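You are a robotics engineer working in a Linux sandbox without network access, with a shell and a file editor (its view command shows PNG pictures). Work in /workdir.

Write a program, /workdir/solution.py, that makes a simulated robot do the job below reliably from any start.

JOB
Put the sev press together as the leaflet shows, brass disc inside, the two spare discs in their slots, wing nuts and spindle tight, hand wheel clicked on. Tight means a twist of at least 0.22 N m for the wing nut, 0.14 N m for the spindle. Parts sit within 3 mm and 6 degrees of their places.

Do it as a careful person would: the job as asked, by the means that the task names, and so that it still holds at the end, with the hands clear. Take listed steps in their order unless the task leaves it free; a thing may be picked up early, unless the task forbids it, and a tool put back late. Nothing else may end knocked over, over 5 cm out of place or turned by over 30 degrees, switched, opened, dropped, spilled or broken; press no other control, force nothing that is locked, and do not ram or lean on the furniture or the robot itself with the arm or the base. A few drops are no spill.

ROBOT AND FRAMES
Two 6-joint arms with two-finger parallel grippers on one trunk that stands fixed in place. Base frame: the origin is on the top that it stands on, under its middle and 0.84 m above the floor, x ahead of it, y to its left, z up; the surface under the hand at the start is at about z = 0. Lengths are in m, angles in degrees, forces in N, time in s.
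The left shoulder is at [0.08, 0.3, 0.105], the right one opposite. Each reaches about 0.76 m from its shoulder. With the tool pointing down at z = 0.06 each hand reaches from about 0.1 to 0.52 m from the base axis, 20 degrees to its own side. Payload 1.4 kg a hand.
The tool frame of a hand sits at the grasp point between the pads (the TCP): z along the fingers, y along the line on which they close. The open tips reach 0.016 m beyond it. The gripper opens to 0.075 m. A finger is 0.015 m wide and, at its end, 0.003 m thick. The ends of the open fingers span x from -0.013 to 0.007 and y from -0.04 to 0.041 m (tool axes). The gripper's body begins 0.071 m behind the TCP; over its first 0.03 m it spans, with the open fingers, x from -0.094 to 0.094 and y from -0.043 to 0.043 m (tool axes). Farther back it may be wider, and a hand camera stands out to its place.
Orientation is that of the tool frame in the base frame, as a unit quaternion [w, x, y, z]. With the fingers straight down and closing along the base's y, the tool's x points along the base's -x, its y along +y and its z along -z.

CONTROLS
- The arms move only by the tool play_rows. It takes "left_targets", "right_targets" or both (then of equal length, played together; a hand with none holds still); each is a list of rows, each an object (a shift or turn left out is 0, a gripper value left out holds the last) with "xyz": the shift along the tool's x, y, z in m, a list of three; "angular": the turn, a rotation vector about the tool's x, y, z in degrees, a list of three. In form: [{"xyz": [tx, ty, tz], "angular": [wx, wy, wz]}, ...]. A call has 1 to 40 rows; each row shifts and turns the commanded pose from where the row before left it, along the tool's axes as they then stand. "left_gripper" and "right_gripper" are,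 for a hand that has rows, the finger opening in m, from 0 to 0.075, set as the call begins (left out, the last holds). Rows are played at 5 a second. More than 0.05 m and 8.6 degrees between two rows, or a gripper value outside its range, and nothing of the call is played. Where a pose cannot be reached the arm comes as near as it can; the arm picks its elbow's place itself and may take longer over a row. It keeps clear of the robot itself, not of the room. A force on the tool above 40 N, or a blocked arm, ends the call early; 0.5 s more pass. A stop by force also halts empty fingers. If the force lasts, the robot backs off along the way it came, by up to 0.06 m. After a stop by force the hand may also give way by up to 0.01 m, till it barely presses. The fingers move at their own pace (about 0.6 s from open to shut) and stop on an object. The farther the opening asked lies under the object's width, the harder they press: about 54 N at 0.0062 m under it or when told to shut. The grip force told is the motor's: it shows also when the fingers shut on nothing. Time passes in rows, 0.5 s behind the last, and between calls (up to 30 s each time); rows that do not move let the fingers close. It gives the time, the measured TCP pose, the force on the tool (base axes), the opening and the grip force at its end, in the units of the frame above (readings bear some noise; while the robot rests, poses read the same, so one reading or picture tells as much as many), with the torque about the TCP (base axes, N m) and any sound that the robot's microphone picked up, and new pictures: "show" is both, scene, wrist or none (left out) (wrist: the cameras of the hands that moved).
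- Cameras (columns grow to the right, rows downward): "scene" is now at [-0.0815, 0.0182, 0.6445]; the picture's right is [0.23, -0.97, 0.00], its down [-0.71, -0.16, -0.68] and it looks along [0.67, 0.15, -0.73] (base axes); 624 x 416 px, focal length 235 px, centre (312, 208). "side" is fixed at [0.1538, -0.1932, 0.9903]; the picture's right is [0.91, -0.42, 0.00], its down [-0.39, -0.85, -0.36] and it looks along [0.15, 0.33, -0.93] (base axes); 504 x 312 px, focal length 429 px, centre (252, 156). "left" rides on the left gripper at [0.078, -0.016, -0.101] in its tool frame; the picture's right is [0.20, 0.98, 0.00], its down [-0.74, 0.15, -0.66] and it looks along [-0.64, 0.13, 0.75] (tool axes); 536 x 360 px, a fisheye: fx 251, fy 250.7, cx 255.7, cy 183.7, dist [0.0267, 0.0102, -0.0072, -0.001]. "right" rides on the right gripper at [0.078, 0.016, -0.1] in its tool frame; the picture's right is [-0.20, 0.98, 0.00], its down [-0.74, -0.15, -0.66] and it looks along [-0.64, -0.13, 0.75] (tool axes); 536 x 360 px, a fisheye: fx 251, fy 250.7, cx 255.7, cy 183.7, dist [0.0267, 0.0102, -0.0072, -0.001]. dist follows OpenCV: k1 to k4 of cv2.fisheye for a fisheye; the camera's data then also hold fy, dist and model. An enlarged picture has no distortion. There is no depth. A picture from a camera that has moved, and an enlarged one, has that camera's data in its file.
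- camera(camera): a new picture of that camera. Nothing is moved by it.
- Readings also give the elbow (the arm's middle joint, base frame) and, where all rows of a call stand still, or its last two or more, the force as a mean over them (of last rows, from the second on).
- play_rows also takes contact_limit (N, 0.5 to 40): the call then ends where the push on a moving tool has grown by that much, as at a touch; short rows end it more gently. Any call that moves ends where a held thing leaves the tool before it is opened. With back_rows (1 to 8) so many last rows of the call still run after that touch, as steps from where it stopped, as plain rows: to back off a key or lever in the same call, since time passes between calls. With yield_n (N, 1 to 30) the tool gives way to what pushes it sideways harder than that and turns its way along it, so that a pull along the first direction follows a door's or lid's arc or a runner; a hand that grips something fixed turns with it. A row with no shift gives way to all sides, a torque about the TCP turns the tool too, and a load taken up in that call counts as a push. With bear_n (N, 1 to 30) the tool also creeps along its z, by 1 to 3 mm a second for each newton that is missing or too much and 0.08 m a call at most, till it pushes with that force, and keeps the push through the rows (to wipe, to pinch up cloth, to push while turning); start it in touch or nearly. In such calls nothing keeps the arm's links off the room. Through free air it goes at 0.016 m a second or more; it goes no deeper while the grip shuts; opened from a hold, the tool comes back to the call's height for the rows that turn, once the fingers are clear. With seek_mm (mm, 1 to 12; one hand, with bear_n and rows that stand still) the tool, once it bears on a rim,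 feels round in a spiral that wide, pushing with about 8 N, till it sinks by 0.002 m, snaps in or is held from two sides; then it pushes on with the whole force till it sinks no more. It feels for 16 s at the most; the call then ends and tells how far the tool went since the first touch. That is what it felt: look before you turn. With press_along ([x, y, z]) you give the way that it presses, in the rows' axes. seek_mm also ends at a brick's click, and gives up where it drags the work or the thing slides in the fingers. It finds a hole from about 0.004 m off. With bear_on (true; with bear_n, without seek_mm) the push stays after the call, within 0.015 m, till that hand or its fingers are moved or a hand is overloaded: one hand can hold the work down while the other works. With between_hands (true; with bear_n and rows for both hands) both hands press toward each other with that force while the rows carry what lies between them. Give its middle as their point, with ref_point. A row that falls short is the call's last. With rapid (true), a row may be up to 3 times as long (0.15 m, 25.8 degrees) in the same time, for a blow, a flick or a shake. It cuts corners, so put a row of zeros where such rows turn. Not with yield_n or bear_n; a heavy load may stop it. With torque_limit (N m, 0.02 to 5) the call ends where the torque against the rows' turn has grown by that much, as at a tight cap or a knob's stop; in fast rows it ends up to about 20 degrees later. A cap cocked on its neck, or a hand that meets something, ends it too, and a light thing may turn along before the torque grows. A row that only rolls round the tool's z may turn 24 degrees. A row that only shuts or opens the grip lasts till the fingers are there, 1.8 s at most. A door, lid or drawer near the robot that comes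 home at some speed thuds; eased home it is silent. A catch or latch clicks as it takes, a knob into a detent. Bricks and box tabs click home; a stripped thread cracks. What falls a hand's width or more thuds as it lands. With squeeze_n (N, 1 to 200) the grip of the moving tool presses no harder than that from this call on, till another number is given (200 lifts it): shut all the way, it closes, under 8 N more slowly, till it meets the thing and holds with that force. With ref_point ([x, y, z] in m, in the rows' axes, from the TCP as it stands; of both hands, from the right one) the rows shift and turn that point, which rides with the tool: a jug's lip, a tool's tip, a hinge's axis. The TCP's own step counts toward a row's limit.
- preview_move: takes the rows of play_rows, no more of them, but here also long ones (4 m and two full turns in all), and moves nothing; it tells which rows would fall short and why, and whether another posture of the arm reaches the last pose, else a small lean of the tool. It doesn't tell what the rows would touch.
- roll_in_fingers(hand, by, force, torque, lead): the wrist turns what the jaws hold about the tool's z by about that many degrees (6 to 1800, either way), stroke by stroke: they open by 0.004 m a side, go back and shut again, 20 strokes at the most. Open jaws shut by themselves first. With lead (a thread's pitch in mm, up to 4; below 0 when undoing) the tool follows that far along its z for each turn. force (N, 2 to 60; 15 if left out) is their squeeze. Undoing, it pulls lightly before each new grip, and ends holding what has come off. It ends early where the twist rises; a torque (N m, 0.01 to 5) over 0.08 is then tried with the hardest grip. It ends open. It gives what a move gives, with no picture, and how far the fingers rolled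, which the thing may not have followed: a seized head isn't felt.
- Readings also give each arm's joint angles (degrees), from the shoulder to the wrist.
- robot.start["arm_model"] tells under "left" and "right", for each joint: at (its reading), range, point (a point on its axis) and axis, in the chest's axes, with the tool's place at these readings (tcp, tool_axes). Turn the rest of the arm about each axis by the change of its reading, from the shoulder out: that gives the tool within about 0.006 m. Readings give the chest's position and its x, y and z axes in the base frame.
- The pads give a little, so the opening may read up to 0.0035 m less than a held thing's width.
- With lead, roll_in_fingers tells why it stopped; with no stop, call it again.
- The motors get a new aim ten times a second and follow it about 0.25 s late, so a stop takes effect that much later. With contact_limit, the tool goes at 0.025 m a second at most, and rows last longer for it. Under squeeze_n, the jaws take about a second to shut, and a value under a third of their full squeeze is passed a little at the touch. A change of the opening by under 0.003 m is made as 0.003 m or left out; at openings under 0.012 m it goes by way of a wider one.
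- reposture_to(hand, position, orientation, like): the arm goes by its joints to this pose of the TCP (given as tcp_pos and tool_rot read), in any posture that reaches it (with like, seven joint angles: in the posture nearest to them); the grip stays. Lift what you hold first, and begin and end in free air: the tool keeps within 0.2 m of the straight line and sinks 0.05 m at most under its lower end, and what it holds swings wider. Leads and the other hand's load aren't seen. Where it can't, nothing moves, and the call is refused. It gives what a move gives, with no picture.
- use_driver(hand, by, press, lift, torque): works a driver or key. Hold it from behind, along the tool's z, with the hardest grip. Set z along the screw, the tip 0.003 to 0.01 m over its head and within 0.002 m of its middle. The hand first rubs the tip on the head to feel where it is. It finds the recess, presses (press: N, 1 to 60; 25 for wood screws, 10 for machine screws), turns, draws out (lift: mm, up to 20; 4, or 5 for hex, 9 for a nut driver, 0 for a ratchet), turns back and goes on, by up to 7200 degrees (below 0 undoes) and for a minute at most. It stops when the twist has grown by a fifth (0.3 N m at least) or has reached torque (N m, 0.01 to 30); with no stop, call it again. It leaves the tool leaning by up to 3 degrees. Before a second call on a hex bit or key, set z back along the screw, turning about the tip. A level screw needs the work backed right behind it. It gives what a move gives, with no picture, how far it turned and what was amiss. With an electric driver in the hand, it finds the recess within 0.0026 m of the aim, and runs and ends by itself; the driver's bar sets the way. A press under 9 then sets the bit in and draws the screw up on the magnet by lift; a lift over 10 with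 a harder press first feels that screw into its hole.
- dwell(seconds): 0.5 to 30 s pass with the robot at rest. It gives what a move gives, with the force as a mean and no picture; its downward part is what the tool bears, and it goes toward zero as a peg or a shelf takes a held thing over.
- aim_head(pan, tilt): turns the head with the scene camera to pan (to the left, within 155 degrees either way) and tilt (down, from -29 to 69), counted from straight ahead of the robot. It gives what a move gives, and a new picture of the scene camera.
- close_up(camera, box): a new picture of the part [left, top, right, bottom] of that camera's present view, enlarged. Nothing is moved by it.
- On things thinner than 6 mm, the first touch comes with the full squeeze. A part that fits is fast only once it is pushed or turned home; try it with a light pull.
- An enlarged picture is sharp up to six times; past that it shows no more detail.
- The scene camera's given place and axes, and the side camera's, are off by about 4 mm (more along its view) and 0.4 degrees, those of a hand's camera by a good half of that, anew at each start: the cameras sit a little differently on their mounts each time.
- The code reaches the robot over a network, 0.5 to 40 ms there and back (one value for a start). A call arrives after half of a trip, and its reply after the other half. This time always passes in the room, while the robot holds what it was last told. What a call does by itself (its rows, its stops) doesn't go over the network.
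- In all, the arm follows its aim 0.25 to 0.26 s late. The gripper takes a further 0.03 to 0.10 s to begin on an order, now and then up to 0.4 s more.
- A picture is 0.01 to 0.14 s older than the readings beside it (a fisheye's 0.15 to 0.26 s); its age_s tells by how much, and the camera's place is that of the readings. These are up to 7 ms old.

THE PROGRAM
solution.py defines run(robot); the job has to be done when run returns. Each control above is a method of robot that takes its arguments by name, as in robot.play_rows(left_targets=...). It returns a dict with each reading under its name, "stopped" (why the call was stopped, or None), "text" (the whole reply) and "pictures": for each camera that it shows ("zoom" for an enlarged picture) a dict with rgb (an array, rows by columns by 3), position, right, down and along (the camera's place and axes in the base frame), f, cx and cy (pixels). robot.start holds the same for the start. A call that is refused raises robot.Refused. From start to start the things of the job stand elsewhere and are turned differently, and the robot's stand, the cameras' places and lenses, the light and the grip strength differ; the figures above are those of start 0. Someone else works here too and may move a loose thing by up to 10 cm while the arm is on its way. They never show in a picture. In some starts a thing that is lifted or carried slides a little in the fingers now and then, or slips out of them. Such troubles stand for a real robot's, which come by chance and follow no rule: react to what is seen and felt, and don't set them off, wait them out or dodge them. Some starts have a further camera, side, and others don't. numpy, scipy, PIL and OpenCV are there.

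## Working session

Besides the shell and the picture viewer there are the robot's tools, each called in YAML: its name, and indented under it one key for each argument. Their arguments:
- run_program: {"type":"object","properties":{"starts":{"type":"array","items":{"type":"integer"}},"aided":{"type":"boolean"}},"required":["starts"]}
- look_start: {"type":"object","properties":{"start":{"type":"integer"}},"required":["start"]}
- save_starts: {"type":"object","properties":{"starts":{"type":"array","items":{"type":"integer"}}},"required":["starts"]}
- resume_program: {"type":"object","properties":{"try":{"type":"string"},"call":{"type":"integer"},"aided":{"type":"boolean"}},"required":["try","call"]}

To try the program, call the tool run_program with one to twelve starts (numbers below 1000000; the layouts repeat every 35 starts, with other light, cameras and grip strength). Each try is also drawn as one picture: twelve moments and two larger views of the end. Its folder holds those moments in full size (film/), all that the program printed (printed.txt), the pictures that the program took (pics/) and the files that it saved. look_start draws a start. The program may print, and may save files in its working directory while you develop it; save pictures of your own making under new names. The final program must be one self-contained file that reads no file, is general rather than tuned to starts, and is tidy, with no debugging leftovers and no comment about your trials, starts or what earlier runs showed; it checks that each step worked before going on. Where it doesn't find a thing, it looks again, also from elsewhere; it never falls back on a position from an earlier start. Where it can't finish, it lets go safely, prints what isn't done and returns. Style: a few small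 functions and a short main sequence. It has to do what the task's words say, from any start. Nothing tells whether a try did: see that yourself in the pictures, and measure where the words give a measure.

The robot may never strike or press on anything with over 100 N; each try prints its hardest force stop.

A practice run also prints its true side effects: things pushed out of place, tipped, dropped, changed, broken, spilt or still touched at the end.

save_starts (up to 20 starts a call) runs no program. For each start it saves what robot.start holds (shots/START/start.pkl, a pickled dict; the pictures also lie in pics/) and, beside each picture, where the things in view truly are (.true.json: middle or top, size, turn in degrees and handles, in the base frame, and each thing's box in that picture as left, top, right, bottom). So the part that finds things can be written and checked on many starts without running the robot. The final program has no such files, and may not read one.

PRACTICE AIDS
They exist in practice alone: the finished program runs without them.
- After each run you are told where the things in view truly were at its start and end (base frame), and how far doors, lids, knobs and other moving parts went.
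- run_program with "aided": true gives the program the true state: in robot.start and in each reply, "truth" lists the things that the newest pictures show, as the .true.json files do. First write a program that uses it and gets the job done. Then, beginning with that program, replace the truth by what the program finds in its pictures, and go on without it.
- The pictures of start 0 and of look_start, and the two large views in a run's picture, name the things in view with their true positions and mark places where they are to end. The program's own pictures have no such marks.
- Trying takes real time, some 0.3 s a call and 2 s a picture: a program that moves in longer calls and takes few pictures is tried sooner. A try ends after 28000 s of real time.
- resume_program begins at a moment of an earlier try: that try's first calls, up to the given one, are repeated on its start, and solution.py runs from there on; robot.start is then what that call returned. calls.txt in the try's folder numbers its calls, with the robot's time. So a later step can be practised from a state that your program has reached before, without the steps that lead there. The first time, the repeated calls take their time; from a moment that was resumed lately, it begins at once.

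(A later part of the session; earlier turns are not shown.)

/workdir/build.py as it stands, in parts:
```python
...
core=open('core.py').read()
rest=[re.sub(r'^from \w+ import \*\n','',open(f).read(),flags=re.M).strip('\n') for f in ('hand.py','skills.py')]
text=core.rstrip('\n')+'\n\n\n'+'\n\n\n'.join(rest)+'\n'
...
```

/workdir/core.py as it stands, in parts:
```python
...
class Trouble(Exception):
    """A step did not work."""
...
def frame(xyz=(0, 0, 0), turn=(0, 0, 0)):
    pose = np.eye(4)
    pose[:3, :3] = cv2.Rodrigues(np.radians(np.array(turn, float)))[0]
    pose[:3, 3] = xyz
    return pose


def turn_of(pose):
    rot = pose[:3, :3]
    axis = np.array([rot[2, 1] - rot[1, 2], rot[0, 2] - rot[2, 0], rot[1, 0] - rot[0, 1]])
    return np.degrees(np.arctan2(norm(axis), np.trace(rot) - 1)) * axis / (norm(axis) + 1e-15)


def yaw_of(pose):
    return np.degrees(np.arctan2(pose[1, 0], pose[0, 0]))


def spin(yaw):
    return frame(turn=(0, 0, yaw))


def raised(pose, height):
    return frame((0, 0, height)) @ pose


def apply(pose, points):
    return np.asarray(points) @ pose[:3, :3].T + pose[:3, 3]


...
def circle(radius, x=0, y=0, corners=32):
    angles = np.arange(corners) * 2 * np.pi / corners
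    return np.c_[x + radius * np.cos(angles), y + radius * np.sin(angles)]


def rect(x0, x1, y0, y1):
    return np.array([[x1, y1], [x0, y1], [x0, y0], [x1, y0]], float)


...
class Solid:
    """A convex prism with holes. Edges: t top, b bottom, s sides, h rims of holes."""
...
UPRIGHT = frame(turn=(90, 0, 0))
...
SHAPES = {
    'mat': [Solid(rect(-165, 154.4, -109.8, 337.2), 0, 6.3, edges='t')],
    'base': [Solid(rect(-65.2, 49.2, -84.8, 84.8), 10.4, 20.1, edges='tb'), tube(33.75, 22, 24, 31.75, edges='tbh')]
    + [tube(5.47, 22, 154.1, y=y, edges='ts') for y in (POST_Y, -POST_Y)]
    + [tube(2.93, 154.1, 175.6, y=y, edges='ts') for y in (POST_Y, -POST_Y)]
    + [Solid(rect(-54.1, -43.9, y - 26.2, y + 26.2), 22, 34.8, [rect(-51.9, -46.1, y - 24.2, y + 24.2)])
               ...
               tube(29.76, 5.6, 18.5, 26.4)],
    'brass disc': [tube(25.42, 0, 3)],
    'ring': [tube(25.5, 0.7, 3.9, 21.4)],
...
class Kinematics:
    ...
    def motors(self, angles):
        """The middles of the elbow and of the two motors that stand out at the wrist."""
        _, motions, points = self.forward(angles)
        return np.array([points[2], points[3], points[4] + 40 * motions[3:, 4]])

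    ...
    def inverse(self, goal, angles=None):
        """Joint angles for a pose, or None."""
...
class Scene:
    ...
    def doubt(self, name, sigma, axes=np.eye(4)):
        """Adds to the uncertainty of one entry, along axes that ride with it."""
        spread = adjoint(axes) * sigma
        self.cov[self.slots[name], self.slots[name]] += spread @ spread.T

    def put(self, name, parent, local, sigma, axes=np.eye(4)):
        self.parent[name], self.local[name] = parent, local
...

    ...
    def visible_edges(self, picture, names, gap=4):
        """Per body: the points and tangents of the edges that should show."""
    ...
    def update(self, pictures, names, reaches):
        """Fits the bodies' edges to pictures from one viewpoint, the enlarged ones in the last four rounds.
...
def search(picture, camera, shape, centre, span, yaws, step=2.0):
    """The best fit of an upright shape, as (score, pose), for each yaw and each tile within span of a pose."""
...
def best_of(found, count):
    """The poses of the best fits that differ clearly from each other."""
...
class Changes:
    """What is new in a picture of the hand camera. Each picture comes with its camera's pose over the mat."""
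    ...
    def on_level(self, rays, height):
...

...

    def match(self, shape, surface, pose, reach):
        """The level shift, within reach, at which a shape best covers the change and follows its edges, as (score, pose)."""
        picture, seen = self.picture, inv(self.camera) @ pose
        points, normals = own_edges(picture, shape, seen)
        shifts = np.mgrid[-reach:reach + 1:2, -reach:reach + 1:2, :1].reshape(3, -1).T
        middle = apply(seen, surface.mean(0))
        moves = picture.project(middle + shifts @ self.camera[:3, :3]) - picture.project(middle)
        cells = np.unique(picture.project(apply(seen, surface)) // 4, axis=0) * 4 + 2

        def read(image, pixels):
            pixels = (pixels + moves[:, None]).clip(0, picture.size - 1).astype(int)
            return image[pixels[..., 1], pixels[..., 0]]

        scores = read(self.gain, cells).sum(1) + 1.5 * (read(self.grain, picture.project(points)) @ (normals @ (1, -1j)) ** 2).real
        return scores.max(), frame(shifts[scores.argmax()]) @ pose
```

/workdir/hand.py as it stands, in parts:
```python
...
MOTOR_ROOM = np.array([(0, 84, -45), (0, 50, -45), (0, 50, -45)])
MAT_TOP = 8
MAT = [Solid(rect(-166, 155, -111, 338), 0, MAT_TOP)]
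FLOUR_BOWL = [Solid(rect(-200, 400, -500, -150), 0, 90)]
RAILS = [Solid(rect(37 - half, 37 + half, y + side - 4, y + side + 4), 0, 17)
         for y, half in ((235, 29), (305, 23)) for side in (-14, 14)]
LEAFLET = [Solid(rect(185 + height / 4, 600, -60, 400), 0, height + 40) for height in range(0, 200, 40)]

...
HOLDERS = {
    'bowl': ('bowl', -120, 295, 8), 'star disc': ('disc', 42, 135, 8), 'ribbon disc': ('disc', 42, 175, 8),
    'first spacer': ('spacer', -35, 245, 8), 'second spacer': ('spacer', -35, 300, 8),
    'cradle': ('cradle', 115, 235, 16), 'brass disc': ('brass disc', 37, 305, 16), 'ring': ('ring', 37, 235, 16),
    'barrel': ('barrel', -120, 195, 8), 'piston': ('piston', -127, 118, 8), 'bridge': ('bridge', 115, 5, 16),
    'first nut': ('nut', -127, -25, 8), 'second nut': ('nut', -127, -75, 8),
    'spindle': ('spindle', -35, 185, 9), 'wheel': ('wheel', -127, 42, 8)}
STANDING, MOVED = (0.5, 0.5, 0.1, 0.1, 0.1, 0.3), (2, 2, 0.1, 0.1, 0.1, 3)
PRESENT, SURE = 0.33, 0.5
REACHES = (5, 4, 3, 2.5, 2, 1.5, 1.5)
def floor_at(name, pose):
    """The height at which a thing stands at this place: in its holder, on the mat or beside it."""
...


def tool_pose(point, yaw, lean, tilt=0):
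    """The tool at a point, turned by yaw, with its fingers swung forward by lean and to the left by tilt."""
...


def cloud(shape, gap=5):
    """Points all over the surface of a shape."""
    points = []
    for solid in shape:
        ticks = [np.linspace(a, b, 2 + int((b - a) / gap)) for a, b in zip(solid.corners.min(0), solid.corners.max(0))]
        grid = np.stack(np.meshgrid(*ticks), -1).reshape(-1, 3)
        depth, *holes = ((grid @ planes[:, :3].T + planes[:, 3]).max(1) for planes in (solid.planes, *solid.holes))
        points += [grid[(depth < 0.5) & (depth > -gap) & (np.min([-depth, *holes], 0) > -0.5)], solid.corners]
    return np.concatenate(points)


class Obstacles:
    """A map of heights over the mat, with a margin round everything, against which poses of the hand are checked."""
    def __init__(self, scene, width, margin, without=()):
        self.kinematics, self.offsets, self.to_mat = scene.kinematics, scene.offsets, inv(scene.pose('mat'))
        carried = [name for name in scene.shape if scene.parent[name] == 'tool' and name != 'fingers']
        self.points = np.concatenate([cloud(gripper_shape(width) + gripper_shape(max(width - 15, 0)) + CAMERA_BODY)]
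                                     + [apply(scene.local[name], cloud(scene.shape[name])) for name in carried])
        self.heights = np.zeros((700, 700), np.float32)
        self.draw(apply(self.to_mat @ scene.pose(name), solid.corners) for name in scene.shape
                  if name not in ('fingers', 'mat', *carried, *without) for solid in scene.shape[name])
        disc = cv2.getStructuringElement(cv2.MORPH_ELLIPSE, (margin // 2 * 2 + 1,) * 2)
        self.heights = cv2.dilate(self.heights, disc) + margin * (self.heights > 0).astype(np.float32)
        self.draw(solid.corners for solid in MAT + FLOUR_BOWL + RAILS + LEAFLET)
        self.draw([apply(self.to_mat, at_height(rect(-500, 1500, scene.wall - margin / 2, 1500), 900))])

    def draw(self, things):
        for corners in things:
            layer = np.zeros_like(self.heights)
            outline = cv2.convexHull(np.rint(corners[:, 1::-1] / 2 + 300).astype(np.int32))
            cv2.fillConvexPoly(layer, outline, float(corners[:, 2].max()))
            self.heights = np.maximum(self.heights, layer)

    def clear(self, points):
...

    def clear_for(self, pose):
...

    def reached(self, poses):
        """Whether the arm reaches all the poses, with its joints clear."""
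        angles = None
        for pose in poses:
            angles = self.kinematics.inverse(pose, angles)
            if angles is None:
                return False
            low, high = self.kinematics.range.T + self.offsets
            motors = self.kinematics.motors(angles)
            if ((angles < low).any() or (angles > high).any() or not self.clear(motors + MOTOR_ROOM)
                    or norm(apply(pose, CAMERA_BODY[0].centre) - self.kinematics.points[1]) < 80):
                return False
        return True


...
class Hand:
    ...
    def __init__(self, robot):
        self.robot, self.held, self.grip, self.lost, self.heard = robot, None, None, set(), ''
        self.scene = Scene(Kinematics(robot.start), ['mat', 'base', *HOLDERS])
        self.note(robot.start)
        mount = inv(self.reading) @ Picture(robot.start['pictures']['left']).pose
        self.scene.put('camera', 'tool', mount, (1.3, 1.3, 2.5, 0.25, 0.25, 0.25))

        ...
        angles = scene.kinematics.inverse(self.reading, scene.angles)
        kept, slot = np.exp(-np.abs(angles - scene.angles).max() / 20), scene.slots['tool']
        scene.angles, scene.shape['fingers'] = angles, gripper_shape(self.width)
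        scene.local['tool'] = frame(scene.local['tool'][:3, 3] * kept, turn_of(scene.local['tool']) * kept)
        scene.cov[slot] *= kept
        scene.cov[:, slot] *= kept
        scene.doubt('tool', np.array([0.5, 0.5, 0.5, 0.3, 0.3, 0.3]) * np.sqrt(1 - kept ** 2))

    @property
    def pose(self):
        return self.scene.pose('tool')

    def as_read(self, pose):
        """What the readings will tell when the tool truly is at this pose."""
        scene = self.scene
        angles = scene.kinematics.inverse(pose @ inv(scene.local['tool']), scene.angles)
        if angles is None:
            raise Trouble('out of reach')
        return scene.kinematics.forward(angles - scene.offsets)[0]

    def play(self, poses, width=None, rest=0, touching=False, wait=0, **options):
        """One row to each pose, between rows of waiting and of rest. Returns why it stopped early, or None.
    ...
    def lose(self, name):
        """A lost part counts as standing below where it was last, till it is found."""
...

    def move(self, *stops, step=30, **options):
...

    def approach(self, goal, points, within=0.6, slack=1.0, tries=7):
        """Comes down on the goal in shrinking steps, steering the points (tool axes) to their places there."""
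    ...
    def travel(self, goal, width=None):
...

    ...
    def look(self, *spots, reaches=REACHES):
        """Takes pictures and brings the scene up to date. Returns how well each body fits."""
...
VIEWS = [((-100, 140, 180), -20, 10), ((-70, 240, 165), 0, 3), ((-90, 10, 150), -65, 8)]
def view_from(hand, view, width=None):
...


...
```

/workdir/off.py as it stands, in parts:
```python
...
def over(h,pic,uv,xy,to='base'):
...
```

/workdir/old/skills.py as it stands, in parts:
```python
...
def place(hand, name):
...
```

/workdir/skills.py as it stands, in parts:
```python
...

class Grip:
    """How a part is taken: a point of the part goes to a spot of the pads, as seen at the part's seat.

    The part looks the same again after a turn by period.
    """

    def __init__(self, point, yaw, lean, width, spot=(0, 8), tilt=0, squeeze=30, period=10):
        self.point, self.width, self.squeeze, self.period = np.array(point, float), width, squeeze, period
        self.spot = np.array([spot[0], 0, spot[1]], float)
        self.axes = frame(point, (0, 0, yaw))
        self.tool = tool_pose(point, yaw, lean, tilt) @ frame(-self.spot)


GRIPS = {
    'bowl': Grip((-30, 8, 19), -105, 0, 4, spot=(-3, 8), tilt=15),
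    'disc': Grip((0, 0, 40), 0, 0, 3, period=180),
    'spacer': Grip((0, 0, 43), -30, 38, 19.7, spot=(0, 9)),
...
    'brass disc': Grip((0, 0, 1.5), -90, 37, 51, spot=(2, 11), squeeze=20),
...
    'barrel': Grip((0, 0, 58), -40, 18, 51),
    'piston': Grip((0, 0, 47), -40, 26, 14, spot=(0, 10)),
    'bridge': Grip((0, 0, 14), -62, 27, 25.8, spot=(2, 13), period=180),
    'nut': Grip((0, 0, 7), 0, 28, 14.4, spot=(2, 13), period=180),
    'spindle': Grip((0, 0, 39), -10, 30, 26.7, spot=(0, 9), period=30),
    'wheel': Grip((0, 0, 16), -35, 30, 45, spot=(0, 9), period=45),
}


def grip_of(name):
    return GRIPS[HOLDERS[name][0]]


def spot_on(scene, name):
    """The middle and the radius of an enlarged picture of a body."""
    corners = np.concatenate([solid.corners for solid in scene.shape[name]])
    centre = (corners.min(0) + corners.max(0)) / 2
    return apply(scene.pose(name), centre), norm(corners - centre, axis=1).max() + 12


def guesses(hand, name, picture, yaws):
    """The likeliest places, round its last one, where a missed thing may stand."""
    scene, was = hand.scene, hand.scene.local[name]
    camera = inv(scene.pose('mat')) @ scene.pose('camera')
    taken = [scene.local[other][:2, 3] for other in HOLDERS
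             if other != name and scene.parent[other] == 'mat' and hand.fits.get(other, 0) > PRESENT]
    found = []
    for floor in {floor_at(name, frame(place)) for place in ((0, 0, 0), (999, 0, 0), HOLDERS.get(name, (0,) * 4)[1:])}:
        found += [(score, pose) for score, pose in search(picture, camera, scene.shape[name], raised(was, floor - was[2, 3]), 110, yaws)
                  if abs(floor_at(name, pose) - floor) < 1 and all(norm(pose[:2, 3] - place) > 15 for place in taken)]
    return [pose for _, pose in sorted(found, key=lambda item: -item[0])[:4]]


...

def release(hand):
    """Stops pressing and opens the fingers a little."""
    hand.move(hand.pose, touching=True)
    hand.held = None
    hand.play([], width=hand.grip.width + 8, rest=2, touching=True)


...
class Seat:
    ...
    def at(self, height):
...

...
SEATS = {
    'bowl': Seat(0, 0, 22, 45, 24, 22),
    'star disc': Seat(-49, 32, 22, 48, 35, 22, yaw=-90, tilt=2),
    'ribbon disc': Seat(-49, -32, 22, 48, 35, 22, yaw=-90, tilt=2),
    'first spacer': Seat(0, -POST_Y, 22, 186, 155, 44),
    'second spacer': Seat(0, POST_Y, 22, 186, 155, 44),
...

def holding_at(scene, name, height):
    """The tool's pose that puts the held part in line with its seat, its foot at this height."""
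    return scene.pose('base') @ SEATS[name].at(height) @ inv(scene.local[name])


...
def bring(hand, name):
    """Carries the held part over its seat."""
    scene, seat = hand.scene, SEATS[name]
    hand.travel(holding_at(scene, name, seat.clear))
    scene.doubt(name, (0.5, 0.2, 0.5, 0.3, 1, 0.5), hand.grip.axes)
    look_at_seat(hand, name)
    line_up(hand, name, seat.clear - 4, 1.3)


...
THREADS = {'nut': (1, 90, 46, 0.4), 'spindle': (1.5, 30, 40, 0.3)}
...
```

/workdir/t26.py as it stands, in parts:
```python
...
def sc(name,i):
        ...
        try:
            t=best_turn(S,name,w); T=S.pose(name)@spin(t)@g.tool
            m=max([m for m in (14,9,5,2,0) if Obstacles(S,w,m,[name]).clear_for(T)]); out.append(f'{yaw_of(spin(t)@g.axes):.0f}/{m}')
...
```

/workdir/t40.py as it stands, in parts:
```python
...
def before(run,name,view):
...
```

View /workdir/tmp/a.png

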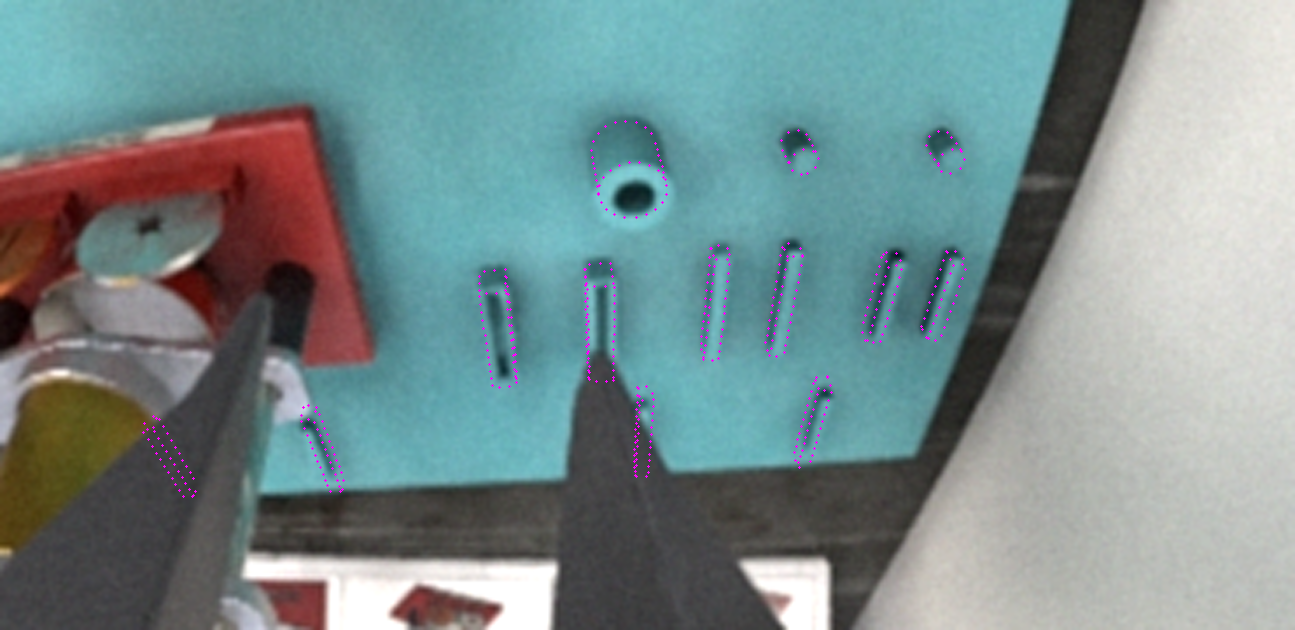

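```bash
cd /workdir && python - <<'EOF'
s=open('hand.py').read()
a=s.index("MAT = [Solid"); b=s.index("LEAFLET =")
s=s[:a]+'''GIVE = 1.5
MAT = [Solid(rect(-166, 155, -111, 338), 0, MAT_TOP - GIVE)]
FLOUR_BOWL = [Solid(rect(-200, 400, -500, -150), 0, 90)]
STANDS = ([Solid(rect(x - half, x + half, y + side - 4, y + side + 4), 0, 17)
           for x, y, half, gap in ((37, 235, 29, 14), (37, 305, 23, 14), (115, 235, 25, 40), (115, 5, 25, 40))
           for side in (-gap, gap)]
          + [Solid(rect(14, 70, y - 7, y + 7), 0, 23) for y in (135, 175)]
          + [Solid(circle(radius, -35, y), 0, top) for y, radius, top in ((185, 12, 37), (245, 7, 22), (300, 7, 22))])
'''+s[b:]
s=s.replace("FLOUR_BOWL + RAILS + LEAFLET","FLOUR_BOWL + STANDS + LEAFLET")
s=s.replace("self.heights = np.zeros((700, 700), np.float32)","self.heights = np.full((700, 700), -GIVE, np.float32)")
s=s.replace("layer = np.zeros_like(self.heights)","layer = np.full_like(self.heights, -GIVE)")
s=s.replace('''def cloud(shape''','''def above(pose, height):
    """The tool drawn up from a grip, in the plane of its pads."""
    up = np.array([0, 0, 1]) - pose[2, 1] * pose[:3, 1]
    return frame(height * up / norm(up)) @ pose


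def cloud(shape''')
s=s.replace('''            if ((angles < low).any() or (angles > high).any() or''','''            if ((angles < low + 1.5).any() or (angles > high - 1.5).any() or''')
s=s.replace('''                return False
        return True


def detour''','''                return False
        return True

    def allows(self, poses):
        return all(map(self.clear_for, poses)) and self.reached(poses)


def detour''')
s=s.replace("self.robot, self.held, self.grip, self.lost, self.heard = robot, None, None, set(), ''",
            "self.robot, self.held, self.grip, self.heard = robot, None, None, ''\n        self.lost, self.before = set(), {}")
open('hand.py','w').write(s)

s=open('skills.py').read()
a=s.index("class Grip:"); b=s.index("def spot_on")
s=s[:a]+'''class Grip:
    """How a part is taken: a point of the part goes to a spot of the pads, as seen at the part's seat.

    It fits again after a turn of the part by period. At the seat, the part is turned by turn.
    """

    def __init__(self, point, yaw, lean, width, spot=(0, 8), tilt=0, squeeze=30, period=10):
        self.point, self.width, self.squeeze, self.period = np.array(point, float), width, squeeze, period
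        self.spot, self.turn = np.array([spot[0], 0, spot[1]], float), 0
        self.axes = frame(point, (0, 0, yaw))
        self.tool = tool_pose(point, yaw, lean, tilt) @ frame(-self.spot)


GRIPS = {
    'bowl': Grip((-30, 8, 19), -105, 0, 4, spot=(-3, 8), tilt=15),
    'disc': Grip((0, 0, 40), 0, 0, 3, period=180),
    'spacer': Grip((0, 0, 43), -30, 38, 19.7, spot=(0, 9)),
    'cradle': Grip((-19.8, -19.8, 12.5), -45, 31, 3.4, spot=(2.3, 11.3), squeeze=45, period=180),
    'brass disc': Grip((0, 0, 1.5), -90, 37, 51, spot=(2, 11), squeeze=20),
    'ring': Grip((0, 23.5, 2), 0, 17, 4, spot=(1, 11), squeeze=15, period=90),
    'barrel': Grip((0, 0, 58), -40, 18, 51),
    'piston': Grip((0, 0, 47), -40, 26, 14, spot=(0, 10)),
    'bridge': Grip((0, 0, 14), -62, 27, 25.8, spot=(2, 13), period=180),
    'nut': Grip((0, 0, 7), 0, 28, 14.4, spot=(2, 13), period=180),
    'spindle': Grip((0, 0, 39), -10, 30, 26.7, spot=(0, 9), period=30),
    'wheel': Grip((0, 0, 16), -35, 30, 45, spot=(0, 9), period=45),
}
# For parts that have fallen over or lie awkwardly.
LEANS = (20, 35, 50, 60, 70, 80, 90, 105, 5, -15, -30, -45)
SPARE_GRIPS = {
    'bowl': [Grip((-30, 8, 19), -105, lean, 4, spot=(-1, 9), tilt=15) for lean in (0, 15, -15, 30)],
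    'disc': [Grip((0, 0, 40), 0, lean, 3) for lean in (0, 20, -20)]
    + [Grip((0, 0, 25.5), 90, lean, 51, spot=spot) for spot in ((0, 9), (-2.5, 12.3)) for lean in LEANS[:6]],
    'spacer': [Grip((0, 0, z), 0, lean, 19.7, spot=(0, 10)) for z in (40, 28) for lean in LEANS],
    'cradle': [Grip((-19.8, side * 19.8, 12.5), side * 45, lean, 3.4, spot=(2.3, 11.3), squeeze=45, period=180)
               for side in (-1, 1) for lean in (31, 20, 40)],
    'brass disc': [Grip((0, 0, 1.5), -90, lean, 51, spot=(3, 12), squeeze=20) for lean in (15, 25, 37)],
    'ring': [Grip((0, 23.5, 2), 0, lean, 4, spot=(3, 12.5), squeeze=15) for lean in (17, 25)],
    'barrel': [Grip((0, 0, 52), 0, lean, 51) for lean in LEANS],
    'piston': [Grip((0, 0, 47), 0, lean, 14, spot=(0, 10)) for lean in LEANS],
    'bridge': [Grip((0, 0, 14), yaw, lean, 25.8, spot=(2, 13), period=180) for yaw in range(-90, 91, 20) for lean in LEANS[:2]],
    'nut': [Grip((0, 0, 7), 0, lean, 14.4, spot=(2, 13), period=180) for lean in LEANS[:4]]
    + [Grip((0, 0, 14), 90, lean, 34.4, spot=(0, 11.5), period=180) for lean in LEANS],
    'spindle': [Grip((0, 0, 39), 0, lean, 26.7, spot=(0, 9), period=30) for lean in LEANS],
    'wheel': [Grip((0, 0, 16), 0, lean, 45, spot=(0, 9), period=45) for lean in LEANS],
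}
TWO_SIDED, LONG, FLAT = ('disc', 'spacer', 'brass disc', 'ring', 'barrel'), ('cradle', 'bridge'), ('brass disc', 'ring')


def kind_of(name):
    return HOLDERS[name][0]


def grip_of(name):
    return GRIPS[kind_of(name)]


def middle_of(kind):
    """The axes at a part's middle, with z along its own axis."""
    heights = np.concatenate([solid.corners[:, 2] for solid in SHAPES[kind]])
    return raised(UPRIGHT if kind == 'disc' else np.eye(4), (heights.min() + heights.max()) / 2)


def likenesses(kind, period):
    """The turns that leave a part looking the same."""
    return [middle_of(kind) @ frame(turn=(flip, 0, 0)) @ spin(turn) @ inv(middle_of(kind))
            for flip in ((0, 180) if kind in TWO_SIDED else (0,)) for turn in range(0, 360, period)]


'''+s[b:]
a=s.index("def guesses"); b=s.index("def release")
s=s[:a]+'''def standing_guesses(hand, name, yaws):
    """The likeliest places, round its last one, where a missed thing may stand."""
    scene, was = hand.scene, hand.scene.local[name]
    taken = [scene.local[other][:2, 3] for other in HOLDERS
             if other != name and scene.parent[other] == 'mat' and hand.fits.get(other, 0) > PRESENT]
    floors = {floor_at(name, frame(place)) for place in ((0, 0, 0), (999, 0, 0), HOLDERS.get(name, (0,) * 4)[1:])}
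    centres = [frame((*was[:2, 3], floor), (0, 0, yaw_of(was))) for floor in floors]
    return best_of([(score, pose) for centre in centres for score, pose in search(*hand.shot, scene.shape[name], centre, 110, yaws)
                    if abs(floor_at(name, pose) - pose[2, 3]) < 1 and all(norm(pose[:2, 3] - place) > 15 for place in taken)], 4)


def yaws_of(scene, name):
    period = grip_of(name).period if name in HOLDERS else 60
    return np.arange(-period / 2, period / 2, max(3, 300 / spot_on(scene, name)[1])) if period > 45 else (0,)


def fit_at(hand, name, pose, sigma):
    hand.scene.put(name, 'mat', pose, sigma)
    return hand.look(spot_on(hand.scene, name)).get(name, 0)


def find_standing(hand, name):
    """Looks for a missed thing in enlarged pictures: in its old place, shifted, and also turned. Whether it is found."""
    scene, was = hand.scene, hand.scene.local[name]
    if fit_at(hand, name, was, STANDING) > PRESENT:
        return True
    for yaws in ((0,), yaws_of(scene, name)):
        tried = [(fit_at(hand, name, pose, MOVED), scene.local[name]) for pose in standing_guesses(hand, name, yaws)]
        fit, pose = max(tried, key=lambda item: item[0], default=(0, was))
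        scene.put(name, 'mat', pose if fit > SURE else was, STANDING)
        if fit > SURE:
            return True
    return False


def attitudes(kind):
    """Poses of a part that cover the ways in which it may lie, with its middle over the origin."""
    corners = np.concatenate([solid.corners for solid in SHAPES[kind]])
    step = np.clip(800 / norm(np.ptp(corners, axis=0)), 10, 20)
    rolls = range(-42, 43, 6) if kind in LONG else range(0, 180, 20) if kind == 'nut' else [0]
    for tilt in np.arange(0, 35 if kind in LONG else 95 if kind in TWO_SIDED else 130, step):
        for way, roll in product(np.linspace(0, 360, 1 + int(360 * np.sin(np.radians(tilt)) / step), endpoint=False), rolls):
            pose = spin(way) @ frame(turn=(0, tilt, 0)) @ spin(roll - way) @ inv(middle_of(kind))
            yield raised(pose, -apply(pose, corners)[:, 2].min())


def fallen_guesses(hand, name):
    """The likeliest poses of a lost part, on the mat or up on the press, where the view has changed since it was seen."""
    scene, found = hand.scene, []
    changes = Changes(*hand.shot, *hand.before[name], (scene.shape['fingers'], inv(scene.local['camera'])))
    surface, poses = cloud(scene.shape[name], 3), list(attitudes(kind_of(name)))
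    for ray, level in product(changes.spots(scene.local[name][:3, 3], 4), (MAT_TOP, 22, 50, 78, 105, 130, 155)):
        x, y, _ = changes.on_level(ray, level + 12)
        if level == MAT_TOP or abs(x) < 70 and abs(y) < 90:
            found += [changes.match(scene.shape[name], surface, frame((x, y, level)) @ pose) for pose in poses]
    return best_of([fit for fit in found if fit[0] > 15], 16)


def weigh(name, pose, shots):
    """Fits a guess to the pictures from several views. Returns how much edge bears it out, its fit and its pose."""
    for loose in (1, 0.4):
        sigma, middle, cov, counts, fits = loose * LOOSE, middle_of(kind_of(name)), None, [], []
        for scene, pictures in shots:
            scene, slot = deepcopy(scene), scene.slots[name]
            scene.put(name, 'mat', pose, sigma, middle)
            scene.cov[slot, slot] = scene.cov[slot, slot] if cov is None else cov
            fits.append(scene.update(pictures, [name], REACHES).get(name, 0))
            counts.append(len(scene.visible_edges(pictures[0], [name], 2).get(name, [()])[0]))
            pose, cov = scene.local[name], scene.cov[slot, slot] + 0.1 * np.eye(6)
    return np.dot(counts, np.subtract(fits, 0.35)), np.dot(counts, fits) / (sum(counts) + 10), pose


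def find_lost(hand, name):
    """Looks for a lost part from all views: in its holder, in its seat, standing elsewhere or fallen over."""
    scene, shots = hand.scene, []
    poses = [frame(HOLDERS[name][1:]), scene.local['base'] @ SEATS[name].at(SEATS[name].pose[2, 3] + 4 * (kind_of(name) in THREADS))]
    was, shape = scene.local[name], scene.shape[name]
    for view in VIEWS:
        view_from(hand, view, 20)
        poses += standing_guesses(hand, name, yaws_of(scene, name))[:2]
        if view is VIEWS[0] and name in hand.before:
            poses[:0] = fallen_guesses(hand, name)
        places = [scene.pose('mat') @ frame((pose @ middle_of(kind_of(name)))[:3, 3]) for pose in poses]
        spots = [(place[:3, 3], spot_on(scene, name)[1] + 15) for place in best_of([(0, place) for place in places], 5)]
        shots.append((deepcopy(scene), hand.pictures(*spots)))
    _, fit, pose = max((weigh(name, pose, shots) for pose in poses), key=lambda result: result[0])
    if fit < SURE:
        raise Trouble(f'the {name} is not in sight')
    scene.put(name, 'mat', pose, LOOSE / 4, middle_of(kind_of(name)))
    hand.lost.discard(name)


def locate(hand, name):
    """Makes sure from above where the base and the loose parts stand; for this part, also from other sides."""
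    scene = hand.scene
    scene.doubt('base', (0.3, 0.3, 0, 0, 0, 0.2))
    for view in VIEWS:
        fits = view_from(hand, view, 20)
        loose = [thing for thing in HOLDERS if scene.parent[thing] == 'mat' and thing not in hand.lost]
        if view is VIEWS[0]:
            hand.before.update({thing: hand.shot for thing in loose if fits.get(thing, 0) > PRESENT and in_holder(scene, thing)})
        missed = [thing for thing in ('base', *loose) if fits.get(thing, thing != name) < PRESENT and not find_standing(hand, thing)]
        if name not in missed and 'base' not in missed:
            break
    if 'base' in missed:
        raise Trouble('the base is not in sight')
    if name in missed:
        hand.lose(name)
    if name in hand.lost:
        find_lost(hand, name)


def in_holder(scene, name):
    return norm(scene.local[name][:3, 3] - HOLDERS[name][1:]) < 5


def seat_turn(scene, name, grip):
    """The turn of a part at its seat that leaves the most room for the hand with this grip, or None."""
    seat, kind = SEATS[name], kind_of(name)
    turns = sorted(range(0, 360, 360 if kind in FLAT else 180 if kind in LONG or kind == 'disc' else 15),
                   key=lambda turn: abs(yaw_of(seat.pose @ spin(turn) @ grip.axes) + 35))
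    for margin in (4, 0):
        obstacles = Obstacles(scene, grip.width + 8, margin, without=[name])
        for turn in turns:
            if obstacles.allows([scene.pose('base') @ seat.at(z) @ spin(turn) @ grip.tool for z in (seat.release, seat.entry, seat.clear)]):
                return turn
    return None


def choose_grip(scene, name):
    """The grip with the most room for the hand, the usual one if possible, and the turn of the part at which it fits."""
    kind, part = kind_of(name), scene.pose(name)
    for grips in ([GRIPS[kind]], SPARE_GRIPS[kind]):
        for margin, grip in product((14, 9, 5, 2, 0), grips):
            obstacles = Obstacles(scene, min(grip.width + 16, 75), margin, without=[name])
            for same in sorted(likenesses(kind, grip.period), key=lambda same: norm(turn_of(part @ same @ grip.axes))):
                tool = part @ same @ grip.tool
                if abs(tool[2, 1]) < 0.8 and obstacles.allows([above(tool, height) for height in (0, 20, 45)]):
                    grip.turn = 0 if grip is GRIPS[kind] else seat_turn(scene, name, grip)
                    if grip.turn is not None:
                        return grip, same
                    break
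    raise Trouble(f'no room to take the {name}')


def see(hand, name):
    if hand.look(spot_on(hand.scene, name)).get(name, 0) < PRESENT:
        hand.lost.add(name)
        raise Trouble(f'the {name} is not where it was thought to be')


def grasp(hand, name):
    scene = hand.scene
    grip, same = choose_grip(scene, name)
    opening = min(grip.width + 16, 75)
    scene.doubt(name, STANDING)
    hand.travel(above(scene.pose(name) @ same @ grip.tool, 45), opening)
    see(hand, name)
    hand.move(above(scene.pose(name) @ same @ grip.tool, 12), step=12, rest=1)
    see(hand, name)
    hand.approach(scene.pose(name) @ same @ grip.tool, [grip.spot], 0.7, 0.7)
    hand.play([], width=0, rest=4, squeeze_n=grip.squeeze)
    if not 0.5 * grip.width < hand.width < grip.width + 2.5:
        hand.play([], width=opening, rest=2)
        raise Trouble(f'the fingers have missed the {name}')
    hand.held, hand.grip, hand.taken_at = name, grip, scene.pose(name) @ same
    held = inv(hand.pose) @ hand.taken_at
    held[1, 3] -= apply(held, grip.point)[1]
    scene.put(name, 'tool', held, np.array([0.4, 0.3, 0.4, 0.7, 1.5, 1]) * (1 if grip is grip_of(name) else 3), grip.axes)
    hand.look(spot_on(scene, name))


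'''+s[b:]
s=s.replace("hand.grip.axes))[:3]","XX")
s=s.replace('''def holding_at(scene, name, height):
    """The tool's pose that puts the held part in line with its seat, its foot at this height."""
    return scene.pose('base') @ SEATS[name].at(height) @ inv(scene.local[name])''','''def holding_at(hand, height):
    """The tool's pose that puts the held part in line with its seat, its foot at this height."""
    scene = hand.scene
    return scene.pose('base') @ SEATS[hand.held].at(height) @ spin(hand.grip.turn) @ inv(scene.local[hand.held])''')
s=s.replace("holding_at(scene, name,","holding_at(hand,")
s=s.replace('''    """Carries the held part over its seat."""
    scene, seat = hand.scene, SEATS[name]
''','''    """Lifts the held part and carries it over its seat."""
    scene, seat = hand.scene, SEATS[name]
    hand.move(raised(hand.pose, 45), step=12)
''')
s=s.replace("HOLDERS[name][0]","kind_of(name)").replace("    return kind_of(name)\n","    return HOLDERS[name][0]\n")
open('skills.py','w').write(s)
s=open('hand.py').read()
s=s.replace("PRESENT, SURE =","LOOSE = np.array([3, 3, 3, 8, 8, 8])\nPRESENT, SURE =")
s=s.replace('''    def as_read(self''','''    @property
    def shot(self):
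        """The last picture, and the camera's pose over the mat."""
        return self.seen[0], inv(self.scene.pose('mat')) @ self.scene.pose('camera')

    def as_read(self''')
open('hand.py','w').write(s)
s=open('core.py').read()
s=s.replace('''def match(self, shape, surface, pose, reach):
        """The level shift, within reach, at which a shape best covers the change and follows its edges, as (score, pose)."""''','''def match(self, shape, surface, pose):
        """Shifts a shape to where it best covers the change and follows its edges. Returns (score, pose)."""''').replace("np.mgrid[-reach:reach + 1:2, -reach:reach + 1:2, :1]","np.mgrid[-20:21:2, -20:21:2, :1]")
open('core.py','w').write(s)
EOF
cat > t43.py <<'EOF'
# feasibility of grips for fallen parts on the flat mat
from t26 import *
import sys,time,skills
REST={'star disc':[(0,0)],'ribbon disc':[(0,0)],'first spacer':[(90,0)],'cradle':[(0,0)],'brass disc':[(0,0)],'ring':[(0,0)],'barrel':[(90,0)],'piston':[(90,0),(109,0)],'first nut':[(0,0),(92,72)],'spindle':[(90,0)],'wheel':[(37,0)]}
R=np.random.default_rng(0)
for name in sys.argv[1:] or REST:
    kind=kind_of(name); C=np.concatenate([s.corners for s in SHAPES[kind]]); out=[]; t=time.time()
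    while len(out)<14:
        i=R.integers(35); S=sc(name,i); tilt,roll=REST[name][len(out)%len(REST[name])]; way=R.uniform(0,360) if kind not in LONG else R.uniform(-20,20)
        P=spin(way)@frame(turn=(0,tilt,0))@spin(roll)@inv(middle_of(kind)); k=R.uniform(0,1.2)
        xy=np.array(HOLDERS[name][1:3])*(1-k)+k*np.array([-40,0])+R.normal(0,30,2); P=frame((*xy,8-apply(P,C)[:,2].min()))@P
        O=Obstacles(S,20,0,[name])
        if not O.clear(apply(S.pose('mat')@P,cloud(SHAPES[kind]))): continue
        S.put(name,'mat',P,STANDING)
        try:
            g,same=choose_grip(S,name); T=S.pose(name)@same@g.tool; m=max([m for m in (14,9,5,2,0) if Obstacles(S,min(g.width+16,75),m,[name]).clear_for(T)])
            out.append('std' if g is GRIPS[kind] else f"{np.degrees(np.arctan2(*((inv(g.axes)@g.tool)[[0,2],2]*(1,-1)))):.0f}t{g.turn}m{m}")
        except Trouble: out.append(f'NO({xy[0]:.0f},{xy[1]:.0f})')
    print(name,f'{(time.time()-t)/14:.0f}s',*out,flush=True)
EOF
sed -i 's/t=best_turn(S,name,w); T=S.pose(name)@spin(t)@g.tool/g,same=choose_grip(S,name); t=yaw_of(same); T=S.pose(name)@same@g.tool; out+=["S"]*(g is not grip_of(name))/' t26.py
export OMP_NUM_THREADS=1 OPENBLAS_NUM_THREADS=1; (timeout 550 python t26.py > tmp/o0 2>&1 & timeout 550 python t43.py > tmp/o1 2>&1; wait); cat tmp/o0 tmp/o1
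```

```text
bowl 35/14 35/14 35/14 35/14 35/14 35/14 35/14 35/14 35/14 35/14 35/14 35/14 35/14 35/14
star disc 0/14 0/14 0/14 0/14 0/14 0/14 0/14 0/14 0/14 0/14 0/14 0/14 0/14 0/14
ribbon disc 0/14 0/14 0/14 0/14 0/14 0/14 0/14 0/14 0/14 0/14 0/14 0/14 0/14 0/14
first spacer -0/14 -10/14 -0/14 -0/14 -0/14 10/14 -0/14 -0/14 -0/14 -0/14 -0/14 -0/14 -0/14 -0/14
second spacer 20/14 20/14 -0/14 80/14 -0/14 70/14 70/14 20/14 20/14 20/14 70/14 -0/14 70/14 20/14
cradle -45/14 -45/14 -45/14 -45/14 -45/14 -45/14 -45/14 -45/14 -45/14 -45/14 -45/14 -45/14 -45/14 -45/14
brass disc 80/14 80/14 80/14 90/14 80/14 80/14 80/14 80/14 80/14 80/14 90/14 80/14 80/14 80/14
ring 90/14 90/14 90/14 90/14 90/14 90/14 90/14 90/14 90/14 90/14 90/14 90/14 90/14 90/14
barrel -0/14 -20/14 -0/14 10/14 -0/14 10/14 20/14 -0/14 -10/14 -0/14 -30/14 -0/14 -0/14 -0/14
piston 10/14 10/14 20/14 50/14 30/14 40/14 -0/14 30/14 30/14 30/14 10/14 30/14 20/14 30/14
bridge -62/14 -62/14 -62/14 -62/14 -62/14 -62/14 -62/14 -62/14 -62/14 -62/14 -62/14 -62/14 -62/14 -62/14
first nut 0/14 0/14 0/14 0/14 0/14 0/14 0/14 0/14 0/14 0/14 0/14 0/14 0/14 0/14
second nut 0/14 0/14 0/14 0/14 0/14 0/14 0/14 0/14 0/14 0/14 0/14 0/14 0/14 0/14
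spindle -10/14 -10/14 -10/14 -10/14 -10/14 20/14 -10/14 -10/14 -10/14 -10/14 -10/14 -10/14 -10/14 -10/14
wheel 10/14 10/14 10/14 55/14 10/14 10/14 10/14 10/14 10/14 10/14 10/14 10/14 10/14 10/14
star disc 4s NO(-28,128) NO(-33,122) NO(-94,0) NO(-12,113) NO(-36,129) NO(-30,143) NO(-13,118) NO(-15,116) NO(-8,111) NO(-18,133) NO(-17,128) NO(-54,112) NO(-35,113) NO(-17,142)
ribbon disc 4s NO(-31,111) NO(-32,113) NO(-19,139) NO(-26,142) NO(-46,114) NO(-46,118) NO(-22,132) NO(-13,125) NO(-24,141) NO(-11,118) NO(-34,122) NO(-11,113) NO(-96,-3) NO(-17,137)
first spacer 6s NO(-47,216) NO(-60,136) NO(-45,140) NO(-53,124) NO(-29,118) NO(-93,61) NO(-69,118) NO(-8,168) NO(-66,137) NO(-46,125) NO(-3,164) NO(-69,248) NO(-63,216) NO(-72,166)
```

```bash
cd /workdir && cat > t44.py <<'EOF'
from t26 import *
import sys
def why(O,poses):
    out=''
    for T in poses:
        if not O.clear_for(T): out+='c'; continue
        q=O.kinematics.inverse(T)
        if q is None: out+='i'; continue
        lo,hi=O.kinematics.range.T+O.offsets
        if ((q<lo+1.5)|(q>hi-1.5)).any(): out+=str(np.flatnonzero((q<lo+1.5)|(q>hi-1.5))[0]+1); continue
        m=O.kinematics.motors(q)+MOTOR_ROOM
        bad=[k for k in range(3) if not O.clear(m[k:k+1])]
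        out+='EVW'[bad[0]] if bad else '.' if O.reached([T]) else 's'
    return out
def lean(g): return np.degrees(np.arctan2(*((inv(g.axes)@g.tool)[[0,2],2]*(1,-1))))
if __name__=='__main__':
 for name in sys.argv[1:]:
  for i in (0,2):
    S=sc(name,i); seat=SEATS[name]; print(name,i)
    for g in SPARE_GRIPS[kind_of(name)][-12:]:
        if 5<=lean(g)<45: continue
        O=Obstacles(S,g.width+8,0,[name]); y0=yaw_of(seat.pose@g.axes)
        print(f'{lean(g):4.0f}',*[why(O,[S.pose('base')@seat.at(z)@spin(t-y0)@g.tool for z in (seat.release,seat.entry,seat.clear)]) for t in ((0,180) if 'disc' in name else range(-165,181,15))])
EOF
timeout 500 python t44.py 'star disc' 'first spacer' barrel 'first nut'
```

```text
star disc 0
  50 ... ccc
  60 ... ccc
  70 cc. ccc
  80 ccc ccc
  50 ... ccc
  60 ... ccc
  70 cc. ccc
  80 ccc ccc
star disc 2
  50 ... ccc
  60 ... ccc
  70 cc. ccc
  80 ccc ccc
  50 ... ccc
  60 ... ccc
  70 cc. ccc
  80 ccc ccc
first spacer 0
  50 cii cii cii c4i c.. c.. c.. c.. c.. c.. c.. c.. c.. c44 cii cii cii cii cii cii cii cii cii cii
  60 cii cii cii c44 c.. c.. c.. c.. c.. c.. c.. c.. c.. c44 cii cii cii cii cii cii cii cii cii cii
  70 cii cii cii c44 cc. ccc c.. c.. c.. c.. c.. c.. c.. c44 cii cii cii cii cii cii cii cii cii cii
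  80 cii cii cii c44 ccc ccc c.. c.. c.. c.. c.. c.. c.. c44 cii cii cii cii cii cii cii cii cii cii
  90 cii cii cii c44 ccc ccc c.. c.. c.. c.. c.. c.. c.. cc4 cci cci cci cci cci cci cci cii cii cii
 105 cii cii c4i c55 ccc ccc cc. cc. c.. c.. c4. c44 c44 cc5 ccc ccc ccc ccc ccc ccc ccc cii cii cii
 -15 c44 c44 c4i cii cii cii cii cii cii cii cii cii cii cii cii c4i c44 c64 c66 c66 c66 c66 c66 c64
 -30 c.. c44 c4i cii cii cii cii cii cii cii cii cii cii cii cii c44 c.4 c66 c66 c66 c66 c66 c66 c66
 -45 c.. c.4 c4i cii cii cii cii cii cii cii cii cii cii cii cii c44 cc. cc6 cc6 c66 c66 c66 c66 c66
first spacer 2
  50 cii cii c44 c44 c.4 c.. c.. c.. c.. c.. c.. c.. c.. c.4 c44 c44 cii cii cii cii cii cii cii cii
  60 cii cii c4i c44 c.. c.. c.. c.. c.. c.. c.. c.. c.. c.. c44 c4i cii cii cii cii cii cii cii cii
  70 cii cii c44 c44 cc4 ccc c.. c.. c.. c.. c.. c.. c.. c.4 c44 c44 cii cii cii cii cii cii cii cii
  80 cii cii c44 c44 ccc ccc c.. c.. c.. c.. c.. c.. c.. c44 c44 c44 cii cii cii cii cii cii cii cii
  90 cii cii c44 c44 ccc ccc c.. c.. c.. c.. c.. c.. c.. cc4 cc4 cc4 cci cci cci cci cci cii cii cii
 105 cii c4i c44 c44 ccc ccc cc4 cc. c.. c.. c4. c44 c44 cc5 ccc ccc ccc ccc ccc ccc ccc cii cii cii
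 -15 c.4 c44 c44 c44 c4i cii cii cii cii cii cii cii cii c4i c44 c44 c44 c.4 c66 c66 c66 c66 c66 c66
 -30 c.. c.4 c44 c44 c4i cii cii cii cii cii cii cii cii c4i c44 c44 c.4 c.. c66 c66 c66 c66 c66 c66
 -45 c.. c.. c44 c44 cii cii cii cii cii cii cii cii cii cii c44 c44 cc. cc. cc6 c66 c66 c66 c66 c66
barrel 0
  50 iii iii cc4 c44 ... ... ... c.. cc. ... ... ... ... ... cc4 c44 44i iii iii cii cci iii iii iii
  60 iii iii ccc cc4 ... ... ... cc. ccc ... ... ... ... ... ccc cc4 iii iii iii cci ccc iii iii iii
  70 iii iii ccc ccc c.. ... c.. ccc ccc ... ... ... ... ... ccc ccc cci cci cci ccc ccc iii iii iii
  80 iii iii ccc ccc cc4 ... cc. ccc ccc ... ... ... ... ... ccc ccc ccc ccc cci ccc ccc iii iii iii
  90 iii iii ccc ccc ccc ... ccc ccc ccc c.. ... ... ... 555 ccc ccc ccc ccc ccc ccc ccc iii cii cii
 105 ccc cci ccc ccc ccc ccc ccc ccc ccc ccc cc4 cc4 cc4 ccc ccc ccc ccc ccc ccc ccc ccc ccc ccc ccc
 -15 666 ... cc4 cc4 444 44i iii cci cci iii iii iii 44i 444 cc4 cc4 ... ... 666 cc6 cc6 666 666 666
 -30 ... ... ccc ccc cc4 iii cci ccc ccc iii iii iii iii 44i ccc ccc cc. ... cc6 ccc ccc 666 666 666
 -45 ... ... ccc ccc ccc iii ccc ccc ccc iii iii iii iii iii ccc ccc ccc ... ccc ccc ccc 666 666 666
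barrel 2
  50 444 444 cc4 c44 ... ... ... c.. cc. ... ... ... ... ... cc. c44 444 444 444 c4i cci iii iii 44i
  60 44i 444 ccc cc4 .44 ... ... cc. ccc ... ... ... ... ... ccc cc4 444 444 44i cci ccc iii iii iii
  70 iii 444 ccc ccc c44 ... c.. ccc ccc ... ... ... ... ... ccc ccc cc4 cc4 cci ccc ccc iii iii iii
  80 iii 444 ccc ccc cc4 ... cc. ccc ccc ... ... ... ... ... ccc ccc ccc ccc cci ccc ccc iii iii iii
  90 iii 444 ccc ccc ccc 555 ccc ccc ccc c.. ... ... ... 555 ccc ccc ccc ccc ccc ccc ccc iii cii cii
 105 ccc cc4 ccc ccc ccc ccc ccc ccc ccc ccc cc3 cc4 cc4 ccc ccc ccc ccc ccc ccc ccc ccc ccc ccc ccc
 -15 666 ... cc. cc. 444 444 444 cc4 cc4 444 444 444 444 444 cc4 cc4 ... ... 666 cc6 cc6 666 666 666
 -30 666 ... ccc ccc cc4 444 cc4 ccc ccc iii iii 44i 444 444 ccc ccc cc. ... cc. ccc ccc 666 666 666
 -45 666 ... ccc ccc ccc 444 ccc ccc ccc iii iii iii 44i 444 ccc ccc ccc ... ccc ccc ccc 666 666 666
first nut 0
  50 iii iii 44i 444 444 ... ... ... ... ... ... ... ... ... .44 444 444 iii iii iii iii iii iii iii
  60 iii iii 4ii 444 444 ... ... ... ... ... ... ... ... ... 444 444 c44 cci iii iii iii iii iii iii
  70 iii iii iii 444 444 ... ... ... ... ... EEE EEE ... ... 444 444 ccc ccc iii iii iii iii iii iii
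  80 iii iii iii 444 444 ... ... ... ... ... EEE EEE ... ... 444 444 ccc ccc iii iii iii iii iii iii
  90 iii iii 44i 444 444 555 ... ... ... ... EEE EEE ... ... c44 ccc ccc ccc cci cii cii iii iii iii
 105 iii iii 444 444 444 cc5 cc4 444 4.. ... ... 44. 444 c44 ccc ccc ccc ccc ccc ccc ccc cii iii iii
 -15 666 ..4 444 444 444 444 4ii iii iii iii iii iii iii 44i 444 444 444 .44 666 666 666 666 666 666
 -30 666 ... ..4 444 444 4ii iii iii iii iii iii iii iii iii 444 444 444 ... ... 666 666 666 666 666
 -45 666 ... ..4 444 cc4 cii cci iii iii iii iii iii iii iii 43i 444 444 ... ... 666 666 666 666 666
first nut 2
  50 44i 444 444 444 444 444 ... ... ... ... ... ... ... ... ... 444 444 444 444 44i iii iii iii iii
  60 iii 44i 444 444 444 444 ... ... ... ... ... ... ... ... ... 444 c44 cc4 444 4ii iii iii iii iii
  70 iii 44i 444 444 444 444 ... ... ... ... ... ... ... ... ..4 444 ccc ccc 444 iii iii iii iii iii
  80 iii 44i 444 444 444 444 ... ... ... ... ... ... ... ... 444 444 ccc ccc 444 iii iii iii iii iii
  90 iii 444 444 444 444 444 455 ... ... ... ... ... ... ... c44 ccc ccc ccc cc4 cii cii iii iii iii
 105 iii 444 444 444 444 cc4 cc4 444 33. 333 333 333 444 c44 ccc ccc ccc ccc ccc ccc ccc cii iii iii
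 -15 666 666 ..4 444 444 444 444 444 444 444 444 444 444 444 444 444 444 444 ..4 666 666 666 666 666
 -30 666 ... ... 444 444 444 444 444 4ii iii iii iii 44i 444 444 444 444 ..4 ... 666 666 666 666 666
 -45 666 ... ... 444 cc4 c44 cc4 4ii iii iii iii iii iii 444 444 444 444 ..4 ... ... 666 666 666 666
```

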